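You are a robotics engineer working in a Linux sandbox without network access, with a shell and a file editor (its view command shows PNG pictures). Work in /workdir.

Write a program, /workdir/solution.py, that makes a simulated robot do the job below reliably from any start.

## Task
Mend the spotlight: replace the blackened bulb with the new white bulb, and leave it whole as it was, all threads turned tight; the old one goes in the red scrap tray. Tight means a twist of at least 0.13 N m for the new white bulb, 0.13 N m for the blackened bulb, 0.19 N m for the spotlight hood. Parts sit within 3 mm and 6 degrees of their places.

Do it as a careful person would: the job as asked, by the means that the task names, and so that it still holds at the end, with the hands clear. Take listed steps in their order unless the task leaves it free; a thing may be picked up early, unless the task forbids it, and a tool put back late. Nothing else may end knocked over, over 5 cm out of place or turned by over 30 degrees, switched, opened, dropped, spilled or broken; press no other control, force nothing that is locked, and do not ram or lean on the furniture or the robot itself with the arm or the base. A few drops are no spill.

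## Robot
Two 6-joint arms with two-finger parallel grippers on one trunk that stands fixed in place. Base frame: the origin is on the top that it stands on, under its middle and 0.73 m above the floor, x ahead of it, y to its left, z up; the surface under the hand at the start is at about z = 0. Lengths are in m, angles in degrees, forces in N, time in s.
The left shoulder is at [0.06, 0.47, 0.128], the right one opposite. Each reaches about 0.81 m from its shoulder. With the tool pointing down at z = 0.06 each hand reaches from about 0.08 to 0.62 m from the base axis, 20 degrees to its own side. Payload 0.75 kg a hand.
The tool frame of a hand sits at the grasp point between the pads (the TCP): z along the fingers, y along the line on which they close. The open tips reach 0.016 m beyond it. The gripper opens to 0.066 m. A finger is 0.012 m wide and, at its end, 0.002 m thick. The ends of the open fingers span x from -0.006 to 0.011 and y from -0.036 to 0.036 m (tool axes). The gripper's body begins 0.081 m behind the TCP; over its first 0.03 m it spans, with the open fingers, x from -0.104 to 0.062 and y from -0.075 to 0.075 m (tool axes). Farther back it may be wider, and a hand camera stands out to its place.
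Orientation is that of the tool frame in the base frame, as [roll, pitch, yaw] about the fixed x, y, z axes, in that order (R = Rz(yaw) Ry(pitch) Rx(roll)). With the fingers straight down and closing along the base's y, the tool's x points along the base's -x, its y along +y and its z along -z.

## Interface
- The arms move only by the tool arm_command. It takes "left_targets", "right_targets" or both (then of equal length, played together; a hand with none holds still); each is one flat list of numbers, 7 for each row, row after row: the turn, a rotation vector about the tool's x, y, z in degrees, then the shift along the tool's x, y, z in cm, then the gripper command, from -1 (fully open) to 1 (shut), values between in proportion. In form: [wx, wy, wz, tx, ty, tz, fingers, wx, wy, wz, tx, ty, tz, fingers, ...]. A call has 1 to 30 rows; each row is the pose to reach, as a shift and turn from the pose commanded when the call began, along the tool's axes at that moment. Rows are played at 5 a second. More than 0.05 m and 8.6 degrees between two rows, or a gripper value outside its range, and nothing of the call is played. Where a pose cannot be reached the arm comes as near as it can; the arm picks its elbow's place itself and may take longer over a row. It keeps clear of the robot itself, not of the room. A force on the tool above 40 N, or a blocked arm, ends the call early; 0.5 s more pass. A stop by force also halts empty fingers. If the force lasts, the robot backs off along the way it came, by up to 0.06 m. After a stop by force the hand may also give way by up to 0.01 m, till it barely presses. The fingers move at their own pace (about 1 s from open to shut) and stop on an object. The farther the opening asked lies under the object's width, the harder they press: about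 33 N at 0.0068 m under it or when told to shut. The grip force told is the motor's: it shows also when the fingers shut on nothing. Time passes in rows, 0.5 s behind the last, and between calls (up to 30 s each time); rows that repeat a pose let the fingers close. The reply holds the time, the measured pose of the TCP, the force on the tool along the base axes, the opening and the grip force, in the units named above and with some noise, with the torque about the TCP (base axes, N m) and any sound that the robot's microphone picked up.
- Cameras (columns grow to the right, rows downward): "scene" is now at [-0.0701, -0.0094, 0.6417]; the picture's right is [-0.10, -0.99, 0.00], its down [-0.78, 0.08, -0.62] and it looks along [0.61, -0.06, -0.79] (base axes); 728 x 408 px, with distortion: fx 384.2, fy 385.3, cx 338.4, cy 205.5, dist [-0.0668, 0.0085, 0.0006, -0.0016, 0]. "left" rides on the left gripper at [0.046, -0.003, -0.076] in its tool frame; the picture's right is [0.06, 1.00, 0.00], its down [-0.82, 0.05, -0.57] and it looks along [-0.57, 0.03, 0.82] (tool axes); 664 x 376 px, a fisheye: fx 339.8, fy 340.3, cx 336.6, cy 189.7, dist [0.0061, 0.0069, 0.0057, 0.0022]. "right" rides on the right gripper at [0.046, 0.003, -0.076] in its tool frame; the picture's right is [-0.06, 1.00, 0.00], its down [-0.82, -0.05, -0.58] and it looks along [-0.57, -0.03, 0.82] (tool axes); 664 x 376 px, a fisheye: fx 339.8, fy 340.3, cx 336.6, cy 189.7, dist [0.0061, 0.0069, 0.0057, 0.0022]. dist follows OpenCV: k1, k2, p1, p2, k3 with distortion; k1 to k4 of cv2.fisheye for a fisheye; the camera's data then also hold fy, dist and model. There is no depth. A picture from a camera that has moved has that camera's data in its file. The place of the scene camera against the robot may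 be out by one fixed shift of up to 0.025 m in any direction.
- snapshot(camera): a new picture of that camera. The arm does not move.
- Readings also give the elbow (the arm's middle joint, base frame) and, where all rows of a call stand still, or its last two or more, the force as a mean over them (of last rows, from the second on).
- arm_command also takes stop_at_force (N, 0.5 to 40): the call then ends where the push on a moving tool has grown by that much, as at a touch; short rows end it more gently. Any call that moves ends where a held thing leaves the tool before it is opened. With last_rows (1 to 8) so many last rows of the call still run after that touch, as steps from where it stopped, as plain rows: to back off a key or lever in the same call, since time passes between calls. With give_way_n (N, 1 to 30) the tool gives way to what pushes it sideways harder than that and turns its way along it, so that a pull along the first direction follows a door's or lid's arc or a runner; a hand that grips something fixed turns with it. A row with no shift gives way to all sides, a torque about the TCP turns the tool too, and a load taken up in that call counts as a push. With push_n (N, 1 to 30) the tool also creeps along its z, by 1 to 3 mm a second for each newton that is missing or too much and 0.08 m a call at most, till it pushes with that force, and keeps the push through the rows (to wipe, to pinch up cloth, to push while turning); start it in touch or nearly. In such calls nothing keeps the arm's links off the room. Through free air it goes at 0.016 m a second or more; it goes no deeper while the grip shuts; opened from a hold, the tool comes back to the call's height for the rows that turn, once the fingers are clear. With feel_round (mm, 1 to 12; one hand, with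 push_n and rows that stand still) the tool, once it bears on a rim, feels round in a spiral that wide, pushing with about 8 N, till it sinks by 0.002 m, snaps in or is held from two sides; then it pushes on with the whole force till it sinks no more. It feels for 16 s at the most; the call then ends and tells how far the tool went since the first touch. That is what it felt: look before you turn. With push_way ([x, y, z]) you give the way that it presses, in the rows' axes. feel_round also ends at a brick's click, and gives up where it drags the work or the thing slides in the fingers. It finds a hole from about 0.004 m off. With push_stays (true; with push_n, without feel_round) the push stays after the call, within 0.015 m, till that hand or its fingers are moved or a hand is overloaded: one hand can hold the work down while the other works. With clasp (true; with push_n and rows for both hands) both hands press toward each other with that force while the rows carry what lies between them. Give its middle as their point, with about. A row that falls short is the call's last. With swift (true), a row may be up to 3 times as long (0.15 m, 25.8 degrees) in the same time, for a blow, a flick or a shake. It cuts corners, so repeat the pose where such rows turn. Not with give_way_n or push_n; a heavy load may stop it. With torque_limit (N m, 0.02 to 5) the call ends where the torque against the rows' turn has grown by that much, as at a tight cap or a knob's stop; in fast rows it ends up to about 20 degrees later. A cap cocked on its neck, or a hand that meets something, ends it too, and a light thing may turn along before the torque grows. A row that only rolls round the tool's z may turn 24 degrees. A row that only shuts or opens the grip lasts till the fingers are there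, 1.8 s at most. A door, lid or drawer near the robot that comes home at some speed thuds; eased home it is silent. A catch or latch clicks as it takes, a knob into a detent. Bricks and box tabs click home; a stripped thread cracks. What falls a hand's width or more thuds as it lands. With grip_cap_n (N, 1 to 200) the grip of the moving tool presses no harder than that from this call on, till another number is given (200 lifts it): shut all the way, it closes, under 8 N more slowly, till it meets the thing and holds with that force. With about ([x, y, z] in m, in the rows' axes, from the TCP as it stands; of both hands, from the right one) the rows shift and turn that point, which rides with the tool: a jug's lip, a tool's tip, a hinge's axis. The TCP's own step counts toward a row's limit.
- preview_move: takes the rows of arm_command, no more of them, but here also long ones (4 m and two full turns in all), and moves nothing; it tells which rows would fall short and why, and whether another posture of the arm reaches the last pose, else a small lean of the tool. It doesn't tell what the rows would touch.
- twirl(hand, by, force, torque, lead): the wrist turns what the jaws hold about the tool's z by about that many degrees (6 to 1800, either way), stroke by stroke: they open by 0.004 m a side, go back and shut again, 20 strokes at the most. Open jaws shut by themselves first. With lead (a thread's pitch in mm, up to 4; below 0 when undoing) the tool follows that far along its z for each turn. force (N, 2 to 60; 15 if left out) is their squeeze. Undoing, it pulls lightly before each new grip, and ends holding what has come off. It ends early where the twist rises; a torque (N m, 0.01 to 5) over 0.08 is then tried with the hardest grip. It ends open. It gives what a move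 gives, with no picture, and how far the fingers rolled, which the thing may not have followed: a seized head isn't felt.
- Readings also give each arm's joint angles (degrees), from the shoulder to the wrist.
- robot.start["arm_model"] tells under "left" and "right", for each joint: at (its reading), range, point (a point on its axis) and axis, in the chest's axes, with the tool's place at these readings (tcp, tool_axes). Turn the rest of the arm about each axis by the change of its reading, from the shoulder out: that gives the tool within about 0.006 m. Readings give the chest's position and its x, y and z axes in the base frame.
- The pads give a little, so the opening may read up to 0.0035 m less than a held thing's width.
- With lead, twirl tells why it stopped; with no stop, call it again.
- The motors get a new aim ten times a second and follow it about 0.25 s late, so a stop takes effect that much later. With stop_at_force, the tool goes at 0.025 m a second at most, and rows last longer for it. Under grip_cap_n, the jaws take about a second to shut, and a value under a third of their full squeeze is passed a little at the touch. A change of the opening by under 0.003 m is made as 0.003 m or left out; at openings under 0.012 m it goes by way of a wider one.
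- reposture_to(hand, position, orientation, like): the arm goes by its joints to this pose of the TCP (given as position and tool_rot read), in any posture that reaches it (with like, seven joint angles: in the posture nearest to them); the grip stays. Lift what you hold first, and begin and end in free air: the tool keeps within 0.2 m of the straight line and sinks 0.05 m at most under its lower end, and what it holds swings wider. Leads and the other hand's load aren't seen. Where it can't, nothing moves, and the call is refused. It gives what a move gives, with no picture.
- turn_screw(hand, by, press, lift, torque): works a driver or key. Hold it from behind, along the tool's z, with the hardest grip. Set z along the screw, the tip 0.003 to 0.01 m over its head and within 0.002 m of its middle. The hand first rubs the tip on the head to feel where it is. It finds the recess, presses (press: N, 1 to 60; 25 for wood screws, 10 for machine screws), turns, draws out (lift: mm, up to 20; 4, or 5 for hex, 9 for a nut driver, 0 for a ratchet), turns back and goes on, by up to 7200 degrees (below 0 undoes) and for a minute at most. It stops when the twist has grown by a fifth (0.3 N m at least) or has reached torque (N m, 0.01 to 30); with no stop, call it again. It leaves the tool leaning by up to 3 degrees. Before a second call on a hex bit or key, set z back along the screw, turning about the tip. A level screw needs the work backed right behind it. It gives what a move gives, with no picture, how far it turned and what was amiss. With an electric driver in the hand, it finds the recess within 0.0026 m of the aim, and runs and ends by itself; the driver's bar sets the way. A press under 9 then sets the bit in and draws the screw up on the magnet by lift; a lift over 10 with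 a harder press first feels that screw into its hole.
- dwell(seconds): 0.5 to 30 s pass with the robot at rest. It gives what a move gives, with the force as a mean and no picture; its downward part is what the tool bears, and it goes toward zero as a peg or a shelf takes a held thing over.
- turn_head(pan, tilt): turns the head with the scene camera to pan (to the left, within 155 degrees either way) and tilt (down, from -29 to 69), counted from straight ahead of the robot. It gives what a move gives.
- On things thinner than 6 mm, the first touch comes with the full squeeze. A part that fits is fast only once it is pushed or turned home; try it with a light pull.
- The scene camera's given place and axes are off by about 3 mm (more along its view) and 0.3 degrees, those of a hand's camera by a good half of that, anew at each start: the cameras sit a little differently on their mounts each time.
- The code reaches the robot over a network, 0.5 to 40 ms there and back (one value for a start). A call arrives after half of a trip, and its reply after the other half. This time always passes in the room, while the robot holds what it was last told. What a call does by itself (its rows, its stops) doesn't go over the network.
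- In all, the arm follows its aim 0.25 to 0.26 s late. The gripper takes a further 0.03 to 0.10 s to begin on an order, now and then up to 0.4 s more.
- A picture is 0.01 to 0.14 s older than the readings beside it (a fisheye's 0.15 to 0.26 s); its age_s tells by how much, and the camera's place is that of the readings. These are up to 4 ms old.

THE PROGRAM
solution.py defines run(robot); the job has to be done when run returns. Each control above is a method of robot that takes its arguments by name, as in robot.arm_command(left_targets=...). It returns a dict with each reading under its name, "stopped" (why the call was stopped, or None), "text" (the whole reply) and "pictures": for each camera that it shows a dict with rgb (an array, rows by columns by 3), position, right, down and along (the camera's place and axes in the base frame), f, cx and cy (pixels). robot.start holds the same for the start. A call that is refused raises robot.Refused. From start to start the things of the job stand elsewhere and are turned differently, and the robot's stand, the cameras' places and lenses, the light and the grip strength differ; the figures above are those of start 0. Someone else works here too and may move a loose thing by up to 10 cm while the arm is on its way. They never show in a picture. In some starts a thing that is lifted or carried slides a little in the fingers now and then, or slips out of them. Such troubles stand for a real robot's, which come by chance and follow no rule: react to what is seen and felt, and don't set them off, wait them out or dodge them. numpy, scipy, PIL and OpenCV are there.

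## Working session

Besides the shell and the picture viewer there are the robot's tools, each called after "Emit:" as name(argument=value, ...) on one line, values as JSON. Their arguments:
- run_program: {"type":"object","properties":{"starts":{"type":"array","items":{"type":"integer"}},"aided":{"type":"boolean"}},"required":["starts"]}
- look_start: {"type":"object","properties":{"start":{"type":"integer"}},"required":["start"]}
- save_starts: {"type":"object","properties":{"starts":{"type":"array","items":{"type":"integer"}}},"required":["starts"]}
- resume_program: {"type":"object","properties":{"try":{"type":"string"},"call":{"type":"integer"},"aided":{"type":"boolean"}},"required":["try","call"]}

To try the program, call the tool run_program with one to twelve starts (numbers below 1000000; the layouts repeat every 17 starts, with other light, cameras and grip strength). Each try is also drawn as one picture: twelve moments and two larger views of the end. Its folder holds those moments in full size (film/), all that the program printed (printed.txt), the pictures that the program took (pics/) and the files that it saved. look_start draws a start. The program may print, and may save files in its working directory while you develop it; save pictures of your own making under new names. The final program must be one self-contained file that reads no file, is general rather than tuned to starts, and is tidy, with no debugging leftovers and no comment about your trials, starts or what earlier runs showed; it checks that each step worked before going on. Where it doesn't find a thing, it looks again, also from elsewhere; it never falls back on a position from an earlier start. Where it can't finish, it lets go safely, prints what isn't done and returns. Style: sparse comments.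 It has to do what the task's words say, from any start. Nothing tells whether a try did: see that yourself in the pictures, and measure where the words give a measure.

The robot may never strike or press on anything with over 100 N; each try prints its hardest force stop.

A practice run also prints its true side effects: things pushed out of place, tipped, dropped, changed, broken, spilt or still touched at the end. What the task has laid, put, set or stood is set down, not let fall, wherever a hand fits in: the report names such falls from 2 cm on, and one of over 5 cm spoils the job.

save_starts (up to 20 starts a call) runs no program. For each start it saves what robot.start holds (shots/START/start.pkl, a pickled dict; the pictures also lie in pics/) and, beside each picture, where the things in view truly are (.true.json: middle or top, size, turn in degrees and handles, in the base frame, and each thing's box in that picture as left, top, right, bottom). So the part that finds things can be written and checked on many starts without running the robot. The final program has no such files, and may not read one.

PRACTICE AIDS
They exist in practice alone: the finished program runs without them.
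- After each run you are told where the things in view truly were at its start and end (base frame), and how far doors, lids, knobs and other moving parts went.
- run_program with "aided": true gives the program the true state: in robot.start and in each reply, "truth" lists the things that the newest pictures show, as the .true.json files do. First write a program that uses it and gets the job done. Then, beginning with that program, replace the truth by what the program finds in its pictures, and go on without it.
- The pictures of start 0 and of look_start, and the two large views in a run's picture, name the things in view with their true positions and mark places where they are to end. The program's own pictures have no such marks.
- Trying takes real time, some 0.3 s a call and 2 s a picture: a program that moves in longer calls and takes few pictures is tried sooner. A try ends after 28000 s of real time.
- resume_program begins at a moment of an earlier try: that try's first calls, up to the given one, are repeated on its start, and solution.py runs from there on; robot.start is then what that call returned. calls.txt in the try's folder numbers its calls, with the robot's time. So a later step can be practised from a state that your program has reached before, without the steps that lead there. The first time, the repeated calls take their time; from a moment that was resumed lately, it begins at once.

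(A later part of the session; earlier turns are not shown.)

```bash
cd /workdir; wc -l src/*; cat build.sh
```

```text
  151 src/10_geometry.py
  231 src/20_view.py
  187 src/30_shapes.py
  120 src/35_survey.py
  207 src/40_arm.py
  677 src/50_job.py
 1573 total
#!/bin/bash
# dev build: build.sh [extra file];  final: build.sh final
cd /workdir
if [ "$1" = final ]; then cat src/*.py | grep -v '# DEV$' > solution.py
else cat src/*.py $@ dev/rec.py > solution.py; fi
python -m py_compile solution.py && wc -l solution.py; rm -rf __pycache__
```

```bash
cd /workdir; cat src/50_job.py
```

```text
def best_plan(plans):
    return max(plans, key=lambda plan: plan[0])


class Job:
    def __init__(self, robot):
        self.robot = robot
        self.arms = [Arm(robot, side) for side in ('left', 'right')]
        self.hood = Part('hood', HOOD, 0.0305, HOOD_SEAT, 33, HOOD_PITCH, 0.42, tilts=(0, 90, 180))
        self.optics = [Part('lens on its collar', LENS_ON_COLLAR, 0.0185, NECK_TOP, 22)]
        self.old, self.new = Bulb('blackened bulb', OLD_BULB), Bulb('new bulb', NEW_BULB)
        self.stack = [self.old, *self.optics, self.hood]
        self.parts = self.stack + [self.new]
        self.head_shift = np.zeros(3)
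        self.lamp = self.tray = self.holder = self.survey = self.heights = None

    # What stands where

    def solids(self, but=None):
        top = max([NECK_TOP] + [part.seat + part.shape.height for part in self.stack if part is not but])
        found = [(self.lamp, solid) for solid in (Solid(0, 0, 0, 0, 0.029, top), *FOOT_SOLIDS, PLATE_SOLID)]
        if self.tray:
            found += [(self.tray, solid) for solid in TRAY_WALLS + [TRAY_FLOOR]]
        if self.holder:
            found += [(self.holder, BOARD_SOLID), (self.holder, RING_SOLID)]
        return found + [part.solid() for part in self.parts if part.pose and part not in self.stack + [but]]

    def clearance(self, points, but):
        return np.min([solid.distance(pose.local(points)) for pose, solid in self.solids(but)], 0)

    def could_be_at(self, part, pose):
        """Whether that place is not known to be empty, or taken up by another thing."""
        p = pose.at(Z * part.shape.height / 2)
        if any(norm(level(p - empty)) < 0.015 for empty in part.not_at):
            return False
        among_scrap = self.old not in self.parts and TRAY_FLOOR.distance(self.tray.local(level(p))) < 0
        return self.clearance(level(p, np.clip(p[2], 0.015, 0.034)), part) > 0 and not among_scrap

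    def hulls(self):
        return [pose.at(solid.hull()) for pose, solid in self.solids()]

    def glance(self):
        self.robot.dwell(seconds=0.5)
        view = View(self.robot.snapshot(camera='scene')['pictures']['scene'])
        view.p += self.head_shift
        keep(view)  # DEV
        return Survey(view)

    def look_round(self):
        for arm in self.arms:
            self.park(arm)
        for pan, tilt in ((0, 66), (20, 58), (-20, 58)):
            self.robot.turn_head(pan=pan, tilt=tilt)
            survey = self.glance()
            lamp, tray, view = survey.lamp(), survey.tray(), survey.view
            if lamp and tray:
                break
        else:
            raise Trouble('the spotlight or the tray is not in sight')
        self.lamp = standing(view.on_level(view.project(lamp.p), 0), lamp.yaw)
        self.survey, self.tray, self.holder = survey, tray, survey.holder()
        view.blank(*self.hulls()[:1 + len(FOOT_SOLIDS)])
        self.heights = survey.heights(self.hulls())
        log('survey', self.lamp.p, self.lamp.yaw, self.tray.p, self.holder and self.holder.p)  # DEV

    def true_up(self, arm, first):
        """Work out an arm's joint errors from a look at the lamp; the first arm also places the head camera."""
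        arm.offset = np.zeros(6)
        out = level(self.lamp.p - arm.chain.shoulder)
        for back, height in ((0.07, 0.17), (0.11, 0.2)):
            reach = min(norm(out) - back, 0.52)
            self.go(arm, Pose(level(arm.chain.shoulder, height) + reach * unit(out), pointing_down(yaw_of(out))))
            view, top = arm.look(), self.lamp.at(Z * WHOLE_LAMP.height)
            guesses = [self.lamp] + [self.lamp.turned(turn(3 * way), top) for way in circle(6)]
            seen, score = locate(view, WHOLE_LAMP, guesses, 0.045, (0.02, 5), (12, 8, 6, 4, 3, 2), 8)
            mark(view, WHOLE_LAMP, seen, score)  # DEV
            if score > 0.6:
                break
        else:
            raise Trouble(f'the {arm.side} camera does not show the spotlight')
        if first:
            self.head_shift += level(seen.p - self.lamp.p)
            self.lamp = standing(level(seen.p), self.lamp.yaw)
        q = arm.chain.follow(*(self.lamp @ seen.inverse() @ arm.pose), arm.q)
        log('true_up', arm.side, score, None if q is None else q - arm.q, 1000 * self.head_shift)  # DEV
        if q is None or np.abs(q - arm.q).max() > 10:
            raise Trouble('the spotlight has been moved')
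        arm.offset = q - arm.q

    # Moving

    def park(self, arm):
        home = Pose(np.array([0.28, arm.chain.shoulder[1], 0.24]), pointing_down(0))
        if norm(arm.pose.p - home.p) > 0.04:
            arm.travel(home)

    def go(self, arm, goal):
        self.park(self.other(arm))
        arm.travel(goal)

    def other(self, arm):
        return self.arms[arm is self.arms[0]]

    def nearest_arm(self, p):
        return min(self.arms, key=lambda arm: norm(p - arm.chain.shoulder))

    @property
    def worker(self):
        return self.nearest_arm(self.lamp.p)

    def ease(self, arm, tool, part):
        """How well the arm can hold this pose with its fingers open round the part; -inf if not at all."""
        lean = angle(tool.axis, -Z)
        if lean > 58:
            return -np.inf
        fingers = np.vstack([finger_hull(side, part.opening) for side in (1, -1)])
        points = tool.at(np.vstack([fingers, HAND]))
        from_post = norm(points[:, :2], axis=1) - 0.03
        gaps = np.min([self.clearance(points, part), points[:, 2] - in_grid(self.heights, points), from_post], 0)
        gap = min(gaps[:len(fingers)].min(), gaps[len(fingers):].min() / 3, 0.008)
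        q = arm.solve(tool) if gap > 0.0015 else None
        stretch = norm(tool.at(-0.2 * Z) - arm.chain.shoulder)
        if q is None or not (0.24 < stretch < 0.585 and 22 < q[4] < 117 and abs(q[5]) < 166):
            return -np.inf
        if arm.solve(tool.shifted(-0.048 * tool.axis)) is None:
            return -np.inf
        strain = abs(q[3]) / 200 + (q[4] / 70 - 1) ** 4 + (q[5] / 200) ** 4 + max(stretch - 0.55, 0) / 0.04
        return gap / 0.004 - lean / 100 - strain

    def easiest(self, arm, part, poses, grip, lifts=(0,)):
        """Of the part's poses, each spun every way about its axis, the one that suits the arm best."""
        plans = []
        for pose, by in product(poses, range(0, 360, 12)):
            tool = pose.spun(by) @ grip.inverse()
            ease = min(self.ease(arm, tool.shifted(lift * Z), part) for lift in lifts)
            plans.append((ease + 0.05 * (by == 0), pose.spun(by)))
        return best_plan(plans)

    # Seeing parts

    def hover(self, arm, part, p, aside=0.0):
        """Hold the hand upright over p, or that far beside it; tells whether it can."""
        ways = [Pose(np.array([-0.02, y, 0]), part.grip().R) for y in {aside, -aside}]
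        ease, place, way = best_plan((*self.easiest(arm, part, [standing(p)], way), way) for way in ways)
        if ease > -np.inf:
            self.go(arm, place @ way.inverse())
        return ease > -np.inf

    def inspect(self, part, places):
        """Look down on these places till the part shows plainly; failing that, take the best that was seen."""
        best, found, slack = 0.5, None, (0.01, 10)
        for p, height in ((p, height) for p in places for height in (0.1, 0.15)):
            arm = self.nearest_arm(p)
            if self.hover(arm, part, level(p, height)):
                view = arm.look()
                fit = locate(view, part.shape, part.likely_poses(p), 0.025, slack, count=12)
                pose, score = polish(view, part.shape, fit, slack)
                mark(view, part.shape, pose, score)  # DEV
                log('inspect', part.name, score, pose.at(Z * 0.032), yaw_of(pose.axis), angle(pose.axis, Z))  # DEV
                bottom = pose.at(part.shape.hulls())[..., 2].min()
                if score > best and -0.016 < bottom < 0.032 and self.could_be_at(part, pose):
                    best, found = score, pose.shifted(max(-bottom, 0) * Z)
            if best > 0.575:
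                break
        part.pose = found

    def likely_places(self, part):
        """The likeliest places in the last picture of the table, then those from a thorough new look."""
        for thorough in (False, True):
            if thorough:
                self.look_round()
            places = self.survey.strays(self.hulls(), self.heights)
            if thorough:
                places += self.survey.clutter(self.heights)
            poses = [pose for pose in self.survey.candidates(part, places, self.lamp.p) if self.could_be_at(part, pose)]
            yield from (pose.at(Z * part.waist) for pose in poses[:6 if thorough else 2])

    def find(self, part):
        self.inspect(part, self.likely_places(part))
        if part.shape is LENS_ON_COLLAR and not part.stands_on_table:
            self.part_optics()
        if part.pose is None:
            part.not_at = []
            raise Trouble(f'the {part.name} is not in sight')

    def part_optics(self):
        """From here on, handle the lens and its collar one by one."""
        pair, arm = self.optics[0], self.holding(self.optics[0])
        lens = Part('lens', LENS, 0.013, LENS_TOP - LENS.height, 18)
        self.optics[:] = [Part('collar', COLLAR, 0.014, NECK_TOP, 22, tilts=(0, 90)), lens]
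        self.parts = [part for part in self.parts if part is not pair] + self.optics
        if arm:
            arm.held, arm.grip = lens, arm.grip @ standing(Z * (lens.seat - pair.seat))
        raise Trouble('the lens has come off its collar')

    def lamp_shape(self):
        return lamp_with(self.stack[-1].shape, self.stack[-1].seat + self.stack[-1].proud) if self.stack else OPEN_LAMP

    def look_on_lamp(self, lost):
        """See whether one of the lost parts has fallen into its place, or is perched above it."""
        self.hover(self.worker, self.hood, level(self.lamp.p, 0.18))
        view, slack = self.worker.look(), (0.006, 10)

        def agreement(shape):
            return locate(view, shape, [self.lamp], 0.015, (0.004, 1))[1]
        fits = [(agreement(self.lamp_shape()), None, None)]
        for part in lost:
            perches = [leaning(self.lamp.at(Z * z), 0, yaw, tilt) for z in np.arange(0.075, 0.12, 0.007)
                       for tilt in (0, 14) for yaw in range(0, 360, 60 if tilt else 360)]
            pose, score = polish(view, part.shape, locate(view, part.shape, perches, 0.02, slack, count=12), slack)
            fits.append((agreement(lamp_with(part.shape, part.threshold)), part, None))
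            if pose.p[2] > part.threshold + 0.006 or angle(pose.axis, Z) > 6:
                fits.append((score, part, pose))
            mark(view, part.shape, pose, score)  # DEV
        log('on lamp', [part.name for part in lost], [fit[0] for fit in fits])  # DEV
        score, part, perch = best_plan(fits)
        if score < 0.5:
            raise Trouble('something unknown lies on the spotlight')
        if perch:
            part.pose = perch
        elif part:
            self.put_on_stack(part)

    def put_on_stack(self, part):
        self.stack.append(part)
        part.proud = part.threshold - part.seat

    def sight_lamp_past(self, arm, shape, span, heights=(0,), least=0.38):
        """See where the lamp is, looking past the held part."""
        view = arm.look()
        if not self.sight_held(arm, view):
            raise Trouble(f'the {arm.held.name} does not sit right in the fingers')
        view.blank(*arm.load.at(arm.held.shape.hulls()))
        lamp, score = locate(view, shape, [self.lamp.shifted(z * Z) for z in heights], span, (0.003, 0.5), count=24)
        mark(view, shape, lamp, score)  # DEV
        log('lamp', score, 1000 * lamp.at(Z * NECK_TOP), 1000 * self.lamp.p, angle(lamp.axis, Z))  # DEV
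        if score < least:
            raise Trouble('the spotlight is not where it was')
        return lamp

    def approach_lamp(self, arm):
        """Carry the held part to the lamp, and see that this still stands in its place."""
        self.hover(arm, arm.held, level(self.lamp.p, arm.CRUISE), 0.1)
        seen = self.sight_lamp_past(arm, self.lamp_shape(), 0.02)
        if norm(level(seen.at(Z * NECK_TOP) - self.lamp.p)) > 0.005:
            self.lamp = standing(level(seen.at(Z * NECK_TOP)), seen.yaw)

    def sight_loose(self, arm, part, span):
        view, guess, slack = arm.look(), part.pose, (0.004, 5)
        plumb = Z * np.sign(guess.axis[2])
        if not isinstance(part, Bulb) and angle(guess.axis, plumb) < 6:
            guess, slack = guess.turned(swing(guess.axis, plumb), guess.at(Z * part.waist)), (0.004, 0.1)
        guesses = [guess.shifted(z * Z) for z in np.linspace(-0.8, 0.8, 7) * span]
        pose, score = locate(view, part.shape, guesses, span, slack, count=12)
        mark(view, part.shape, pose, score)  # DEV
        log('sight', part.name, score, 1000 * pose.p, 1000 * (pose.p - part.pose.p), angle(pose.axis, Z))  # DEV
        if score < 0.25:
            part.not_at.append(guess.at(Z * part.shape.height / 2))
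        part.pose = pose if score > 0.38 else None
        if part.pose is None:
            raise Trouble(f'the {part.name} is not where it was')

    def sight_lamp(self, arm, span):
        """See where the lamp is, and how far its uppermost part stands proud of its seat."""
        view, part, slack = arm.look(), self.stack[-1], (0.004, 1)
        first = locate(view, lamp_with(part.shape, part.seat + part.proud), [self.lamp], span, slack)[0]
        heights = np.arange(-0.0015, TURNS * part.pitch + 0.005, 0.00075)
        fits = [refine(view, lamp_with(part.shape, part.seat + z), first, slack, (3, 2, 2)) for z in heights]
        best = np.argmax([score for _, score in fits])
        pose, score = fits[best]
        mark(view, (part.shape, part.seat + heights[best]), pose, score)  # DEV
        log('lamp+', part.name, score, 1000 * heights[best], 1000 * pose.at(Z * 0.09), pose.yaw, angle(pose.axis, Z))  # DEV
        if score < 0.45:
            raise Trouble('the spotlight is not as it was')
        part.proud = heights[best]
        waist = pose.at(Z * (part.seat + part.proud + part.waist))
        self.lamp, part.pose = standing(level(waist), pose.yaw), standing(waist - Z * part.waist)

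    def sight_held(self, arm, view):
        """See how the part sits in the fingers now; tells whether that could be made out."""
        tool, guess, shape, slack = arm.pose, arm.load, arm.held.shape_in_hand, (0.003, 5)
        slid = [guess.turned(turn(by * tool.R[:, 1]), tool.at(0.01 * Z)).shifted(out * tool.axis)
                for by in range(-21, 22, 7) for out in np.linspace(-0.004, 0.016, 6)]
        near = refine(view, shape, guess, slack, (8, 6, 4, 3, 2, 2))
        far = polish(view, shape, locate(view, shape, slid, 0.009, slack, count=12), slack)
        doubt = 0.04 if arm.held.shows_whole(arm.grip) else 0.25
        pose, score = far if far[1] > near[1] + doubt else near
        mark(view, shape, pose, score)  # DEV
< truncated lines 291-344 >
...move(raised, 0.006)
        if arm.width < width - 0.0015 and arm.feel(-0.05, 4):
            self.release(arm)
            part.pose = None
            raise Trouble(f'the {part.name} has slid to the fingertips')
        arm.rise()

    def regrip(self, arm, wrist):
        part = arm.held
        self.release(arm)
        arm.roll(wrist - arm.wrist)
        self.close_in(arm, part, part.grip())

    def over_lamp(self, arm, z, wrist):
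        """An upright pose on the lamp's axis that the hand grips with its wrist rolled so far."""
        return standing(level(self.lamp.p, z), yaw_of(arm.chain.shoulder - self.lamp.p) - wrist)

    def take_off(self, arm, part):
        self.grasp(arm, part, self.over_lamp(arm, part.seat + part.proud, 150 if part.pitch else 0), part.grip())
        if part.pitch:
            self.unscrew(arm, part)
        self.stack.remove(part)
        self.lift(arm)

    def unscrew(self, arm, part):
        for stroke in range(10):
            if stroke:
                self.regrip(arm, 155)
            elif part.proud < 1.5 * part.pitch:
                arm.roll(-60, -part.pitch / 6, 6)
            elif not arm.feel(0.007, 7):
                return
            by = -155 - arm.wrist
            free = arm.roll(by, part.pitch * by / 360, torque_limit=0.2)
            nearly_off = part.proud > (TURNS - 1.1) * part.pitch or stroke > 2
            if (nearly_off or not free) and not arm.feel(0.007, 7):
                return
        raise Trouble(f'the {part.name} does not come off')

    def set_down(self, arm, pose):
        self.go(arm, pose.shifted(0.04 * Z) @ arm.grip.inverse())
        if self.sight_held(arm, arm.look()):
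            if angle(arm.load.axis, pose.axis) > 12:
                raise Trouble(f'the {arm.held.name} has slid in the fingers')
            arm.settle(pose.shifted(0.012 * Z) @ arm.grip.inverse(), 0.003)
        arm.feel(pose.p[2] - arm.load.p[2] - (0.007 if isinstance(arm.held, Bulb) else 0.014), 4)
        log('touch', 1000 * (arm.load.p - pose.p))  # DEV
        self.release(arm)
        self.withdraw(arm)

    def free_spots(self, arm, taker):
        """Roomy places near the arm that both it and taker reach, the best first."""
        room = np.minimum(self.survey.room(), self.clearance(GRID, arm.held))
        merit = 8 * np.minimum(room, 0.08) - norm(GRID - level(arm.pose.p), axis=-1)
        if self.new.pose and self.new not in self.stack + [arm.held]:
            behind = level(self.new.pose.p) + 0.14 * unit(level(self.new.pose.axis))
            merit += 3 * np.minimum(norm(GRID - behind, axis=-1), 0.15)
        usable = (room > 0.05) & (norm(GRID, axis=-1) > 0.17) & (GRID[..., 0] > 0.06)
        for one, farthest in ((arm, 0.6), (taker, 0.51)):
            reach = norm(GRID - level(one.chain.shoulder), axis=-1)
            usable &= (0.23 < reach) & (reach < farthest)
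        merit[~usable] = -9
        for _ in range(4):
            if merit.max() > -9:
                spot = GRID[np.unravel_index(merit.argmax(), merit.shape)]
                merit[norm(GRID - spot, axis=-1) < 0.05] = -9
                yield spot

    def holding(self, part):
        return next((arm for arm in self.arms if arm.held is part), None)

    def pick_up(self, part, ways):
        """Take a loose part in the easiest of these ways (arm, grip, merit); gives the arm, or None."""
        plans = []
        for arm, grip, merit in ways:
            ease, pose = self.easiest(arm, part, [part.pose], grip)
            plans.append((ease + merit, arm, pose, grip))
        ease, arm, pose, grip = best_plan(plans)
        log('pick', part.name, arm.side, round(np.degrees(np.arctan2(-grip.axis[0], -grip.axis[2]))) if abs(grip.axis[1]) < 0.7 else 'ends', [plan[0] for plan in plans])  # DEV
        if ease == -np.inf:
            return None
        self.grasp(arm, part, pose, grip)
        self.lift(arm)
        return arm

    def resting_place(self, arm, taker):
        """Where to put the held part, as nearly upright as it will go, so that taker gets at it well."""
        part, best = arm.held, (-np.inf, None)
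        for tilt, height in part.rests:
            next_grip = part.grip(max(tilt - 38, 0))
            for spot in self.free_spots(arm, taker):
                for pose in part.resting(spot, tilt, height):
                    ease, spun = self.easiest(arm, part, [pose], arm.grip)
                    best = best_plan([best, (ease + 2 * self.easiest(taker, part, [pose], next_grip)[0], spun)])
                log('spot', tilt, spot, best[0])  # DEV
                if best[0] > 3.2:
                    break
            if best[1]:
                return best[1]
        raise Trouble(f'there is no room to put the {part.name} down')

    def put_down(self, arm, taker):
        part, pose = arm.held, self.resting_place(arm, taker)
        self.set_down(arm, pose)
        self.inspect(part, [pose.at(Z * part.waist)])
        if part.pose is None:
            raise Trouble(f'the {part.name} is not where it was put')

    def fetch(self, part, ways, suits):
        """Gives an arm that holds the part in a grip that suits, putting it down between grips if need be."""
        taker = max(ways, key=lambda way: way[2])[0]
        anyhow = [(arm, grip, merit) for arm in self.arms for grip, merit in part.all_grips()]
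        for _ in range(5):
            if part in self.stack:
                self.take_off(taker if norm(level(self.lamp.p - taker.chain.shoulder)) < 0.54 else self.worker, part)
            if part.pose is None and not self.holding(part):
                self.find(part)
            arm = self.holding(part) or self.pick_up(part, ways) or self.pick_up(part, anyhow)
            if arm is None:
                break
            if suits(arm):
                return arm
            self.put_down(arm, taker)
        part.pose = None
        raise Trouble(f'the {part.name} cannot be taken')

    # The steps

    def get_bearings(self):
        for arm in self.arms:
            if arm.mount is None:
                self.park(arm)
                arm.anchor()
                arm.find_camera()
        self.look_round()
        worker = self.worker
        self.true_up(worker, True)
        self.true_up(self.other(worker), False)
        before = self.lamp.p
        self.look_round()
        log('lamp again', 1000 * (self.lamp.p - before))  # DEV
        if norm(self.lamp.p - before) > 0.005:
            raise Trouble('the spotlight has been moved')
        self.find(self.new)

    def set_aside(self, parts):
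        """Stand these parts on the table, the uppermost first."""
        for part in parts[::-1]:
            if self.holding(part) or not part.stands_on_table:
                self.put_down(self.fetch(part, [(self.worker, part.grip(), 0)], lambda arm: True), self.worker)

    def into_tray(self, arm):
        """The best way for the arm to lay the bulb in the tray."""
        plans = []
        for tilt in (35, 45, 52, 72):
            poses = [leaning(self.tray.at(Z * tilt / 8000) - 0.025 * heading(yaw), 0, yaw, tilt)
                     for yaw in range(0, 360, 20)]
            ease, pose = self.easiest(arm, self.old, poses, arm.grip)
            plans.append((ease + tilt / 40, pose))
        log('tray plan', arm.side, [plan[0] for plan in plans])  # DEV
        return best_plan(plans)

    def scrap(self):
        ways = [(self.nearest_arm(self.tray.p), self.old.grip(lean), 0) for lean in (45, 65, 80)]
        arm = self.fetch(self.old, ways, lambda arm: self.into_tray(arm)[0] > -np.inf)
        pose = self.into_tray(arm)[1]
        self.go(arm, arm.above(pose @ arm.grip.inverse()))
        if self.glance().tray_moved(self.tray):
            raise Trouble('the tray has been moved')
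        self.set_down(arm, pose)
        self.old.pose = None
        self.look_round()
        if not self.survey.tray_filled(self.tray):
            raise Trouble('the blackened bulb is not in the tray')
        self.parts.remove(self.old)

    def over_socket(self, arm, grip):
        return self.easiest(arm, self.new, [self.lamp.shifted(Z * self.new.threshold)], grip, (0, 0.05))

    def stand_bulb(self, part):
        ways = [(arm, part.grip(lean), self.over_socket(arm, part.grip(lean))[0] - abs(lean - 36) / 20)
                for arm in self.arms for lean in (30, 36, 42, 48, 54)]
        arm = self.fetch(part, ways,
                         lambda arm: part.shows_whole(arm.grip) and self.over_socket(arm, arm.grip)[0] > -np.inf)
        self.approach_lamp(arm)
        ease, upright = self.over_socket(arm, arm.grip)
        if ease == -np.inf:
            raise Trouble('the new bulb has slid in the fingers')
        self.go(arm, upright.shifted(0.055 * Z) @ arm.grip.inverse())
        for lift in (0.048, 0.02):
            arm.settle(upright.shifted(lift * Z) @ arm.grip.inverse(), 0.003)
        ahead = unit(level(arm.pose.axis))
        for offset in (None, 0, 0.0025, -0.0025):
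            lamp = self.sight_lamp_past(arm, OPEN_LAMP, 0.008, np.linspace(-0.009, 0.009, 13), 0.3)
            ready = Pose(lamp.at(Z * 0.047) + (offset or 0) * ahead, lamp.R).spun_like(upright)
            arm.settle(ready @ arm.grip.inverse(), 0.002 if offset is None else 0.001)
            if offset is not None:
                arm.feel(-0.022, 7)
                log('tip', 1000 * lamp.local((arm.pose @ arm.grip).p))  # DEV
                if lamp.local(arm.load.p)[2] < part.threshold + 0.003:
                    return self.leave_on_lamp(arm)
                arm.move(arm.pose.shifted(0.006 * Z))
        raise Trouble('the new bulb does not go into the socket')

    def leave_on_lamp(self, arm):
        self.put_on_stack(arm.held)
        self.release(arm)
        self.withdraw(arm)

    def check_seat(self, part):
        arm = self.worker
        self.go(arm, self.over_lamp(arm, part.seat + 0.045, arm.wrist) @ part.grip().inverse())
        self.sight_lamp(arm, 0.005)
        if part.proud > 0.002:
            self.take_off(arm, part)
            raise Trouble(f'the {part.name} did not sit on its seat')

    def tighten(self, part):
        arm = self.worker
        self.grasp(arm, part, self.over_lamp(arm, part.seat + part.proud, -50), part.grip())
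        for _ in range(12):
            starting = part.proud > (TURNS - 0.4) * part.pitch
            if starting:
                arm.feel(-0.006, 7)
            by = min(150 - arm.wrist, 200 if starting else 360)
            if not arm.roll(by, part.pitch * by / 360, torque_limit=0.15) and self.wring(arm, part.twist):
                self.release(arm)
                return self.withdraw(arm)
            self.regrip(arm, -155)
        raise Trouble(f'the {part.name} does not tighten')

    def wring(self, arm, twist):
        """Turn on in small steps; tells whether about that twist was reached."""
        for _ in range(22):
            arm.roll(2)
            if arm.twist > twist or arm.wrist > 165:
                break
        return arm.twist > 0.85 * twist

    def mount(self, parts):
        """Put these parts on the lamp, the lowest first."""
        if parts[0] not in self.stack:
            self.set_aside(parts[1:])
        for part in parts:
            if part not in self.stack:
                (self.stand_bulb if part is self.new else self.slip_over)(part)
            if part.pitch:
                self.tighten(part)
            if part is self.stack[-1]:
                self.check_seat(part)

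    def slip_over(self, part):
        """Lower the part over the lamp's uppermost one, trying a little aside where it catches."""
        arm = self.fetch(part, [(self.worker, part.grip(), 0)],
                         lambda arm: arm is self.worker and angle(arm.grip.axis, -Z) < 20)
        self.approach_lamp(arm)
        top = self.stack[-1].seat + self.stack[-1].shape.height
        self.go(arm, self.over_lamp(arm, top + 0.015, 0) @ arm.grip.inverse())
        lamp = self.sight_lamp_past(arm, LAMP_BASE, 0.01)
        self.lamp = standing(level(lamp.at(Z * 0.09)), lamp.yaw)
        middle = self.over_lamp(arm, top + 0.004, 0) @ arm.grip.inverse()
        for offset in np.vstack([[0, 0, 0], 0.001 * circle(4), 0.002 * circle(6)]):
            line = Pose(level(middle.p + offset, min(middle.p[2], arm.pose.p[2] + 0.003)), middle.R)
            arm.settle(line, 0.0005)
            arm.feel(part.seat - lamp.local(arm.load.p)[2] - 0.005, 5, line)
            log('base', 1000 * lamp.local(arm.load.p))  # DEV
            if lamp.local(arm.load.p)[2] < part.threshold + 0.0025:
                return self.leave_on_lamp(arm)
        raise Trouble(f'the {part.name} does not go on')

    # When something goes wrong

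    def free_hands(self):
        for arm in self.arms:
            arm.pause(1.5)
            if arm.held in self.stack:
                self.release(arm)
            elif arm.has_lost_hold:
                arm.held.pose, arm.held = None, None
                arm.jaws(arm.OPEN)
            if arm.held:
                self.lift(arm)
            elif arm.pose.p[2] < arm.CRUISE - 0.01:
                self.withdraw(arm)

    def recover(self, afresh):
        """Take stock; afresh, also put down what is held, to take it in a new grip."""
        self.free_hands()
        if self.lamp is None:
            return
        self.look_round()
        lost = [part for part in self.parts if not (part.pose or part in self.stack or self.holding(part))]
        for arm in self.arms:
            if arm.held and (afresh or lost):
                self.put_down(arm, arm)
        if lost:
            self.look_on_lamp(lost)

    def give_up(self):
        try:
            self.recover(True)
            for arm in self.arms:
                self.park(arm)
        except (Trouble, self.robot.Refused) as trouble:
            print(f'Clearing the hands: {trouble}')

    def attempt(self, name, step, *parts):
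        for again in range(6):
            try:
                if again:
                    self.recover(again % 2 == 0)
                step(*parts)
                return True
            except (Trouble, self.robot.Refused) as trouble:
                log('TROUBLE', name, trouble, where(trouble))  # DEV
                print(f'Trying to {name}: {trouble}')
        return False


def run(robot):
    job = Job(robot)
    steps = [('find the things', job.get_bearings),
             ('take off the hood', job.set_aside, [job.hood]),
             ('take off the lens and collar', job.set_aside, job.optics),
             ('put the blackened bulb in the tray', job.scrap),
             ('screw the new bulb in', job.mount, [job.new]),
             ('put the collar and lens back', job.mount, job.optics),
             ('screw the hood on', job.mount, [job.hood]),
             ('clear the hands', job.look_round)]
    while steps and job.attempt(*steps[0]):
        steps.pop(0)
    if steps:
        job.give_up()
        print('Not done: ' + ', '.join(step[0] for step in steps))
```

```bash
cd /workdir; sed -n 286,350p src/50_job.py
```

```text
        near = refine(view, shape, guess, slack, (8, 6, 4, 3, 2, 2))
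        far = polish(view, shape, locate(view, shape, slid, 0.009, slack, count=12), slack)
        doubt = 0.04 if arm.held.shows_whole(arm.grip) else 0.25
        pose, score = far if far[1] > near[1] + doubt else near
        mark(view, shape, pose, score)  # DEV
        log('held', arm.held.name, score, 1000 * (arm.pose.local(pose.p) - arm.grip.p), angle(pose.axis, guess.axis), near[1], far[1])  # DEV
        if score > 0.45:
            arm.grip = tool.inverse() @ pose.spun_like(guess)
        if shape is LENS_ON_COLLAR and arm.grip.local(0.016 * Z)[2] > COLLAR.height:
            self.part_optics()
        return score > 0.45

    # Taking and putting down

    def close_in(self, arm, part, grip, span=0.003):
        """Bring the open fingers round the part by eye, and shut them."""
        for _ in range(4):
            if part in self.stack:
                self.sight_lamp(arm, span)
            else:
                self.sight_loose(arm, part, span)
            goal = part.pose.spun_like(arm.pose @ grip) @ grip.inverse()
            if norm(goal.p - arm.pose.p) > 0.008:
                span = 0.003
                arm.settle(goal.shifted(goal.axis * (goal.axis @ (arm.pose.p - goal.p))), 0.0015)
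                arm.move(goal, 0.006)
            else:
                arm.settle(goal)
                break
        arm.jaws(0, grip_cap_n=part.squeeze)
        log('shut', part.name, arm.width, arm.force, 1000 * arm.pose.local(goal.p))  # DEV
        if abs(arm.width + 0.0015 - part.width_in(grip)) > 0.003:
            arm.jaws(part.opening)
            part.pose = None
            raise Trouble(f'the fingers missed the {part.name}')
        arm.held, arm.grip = part, grip

    def grasp(self, arm, part, pose, grip):
        goal = pose @ grip.inverse()
        arm.opening = part.opening
        self.go(arm, goal.shifted(-0.045 * goal.axis))
        self.close_in(arm, part, grip, 0.015)

    def release(self, arm):
        part, arm.held = arm.held, None
        part.pose = arm.pose @ arm.grip
        arm.jaws(part.opening)

    def withdraw(self, arm):
        back = arm.pose.shifted(-0.035 * arm.pose.axis)
        if arm.solve(back) is not None:
            arm.move(back, 0.008)
        arm.rise()

    def lift(self, arm):
        part, width, raised = arm.held, arm.width, arm.pose.shifted(0.045 * Z)
        part.pose, part.not_at = None, []
        if arm.pose.p[2] < arm.CRUISE - 0.01 and arm.solve(raised) is not None:
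            arm.move(raised, 0.006)
        if arm.width < width - 0.0015 and arm.feel(-0.05, 4):
            self.release(arm)
            part.pose = None
            raise Trouble(f'the {part.name} has slid to the fingertips')
        arm.rise()
```

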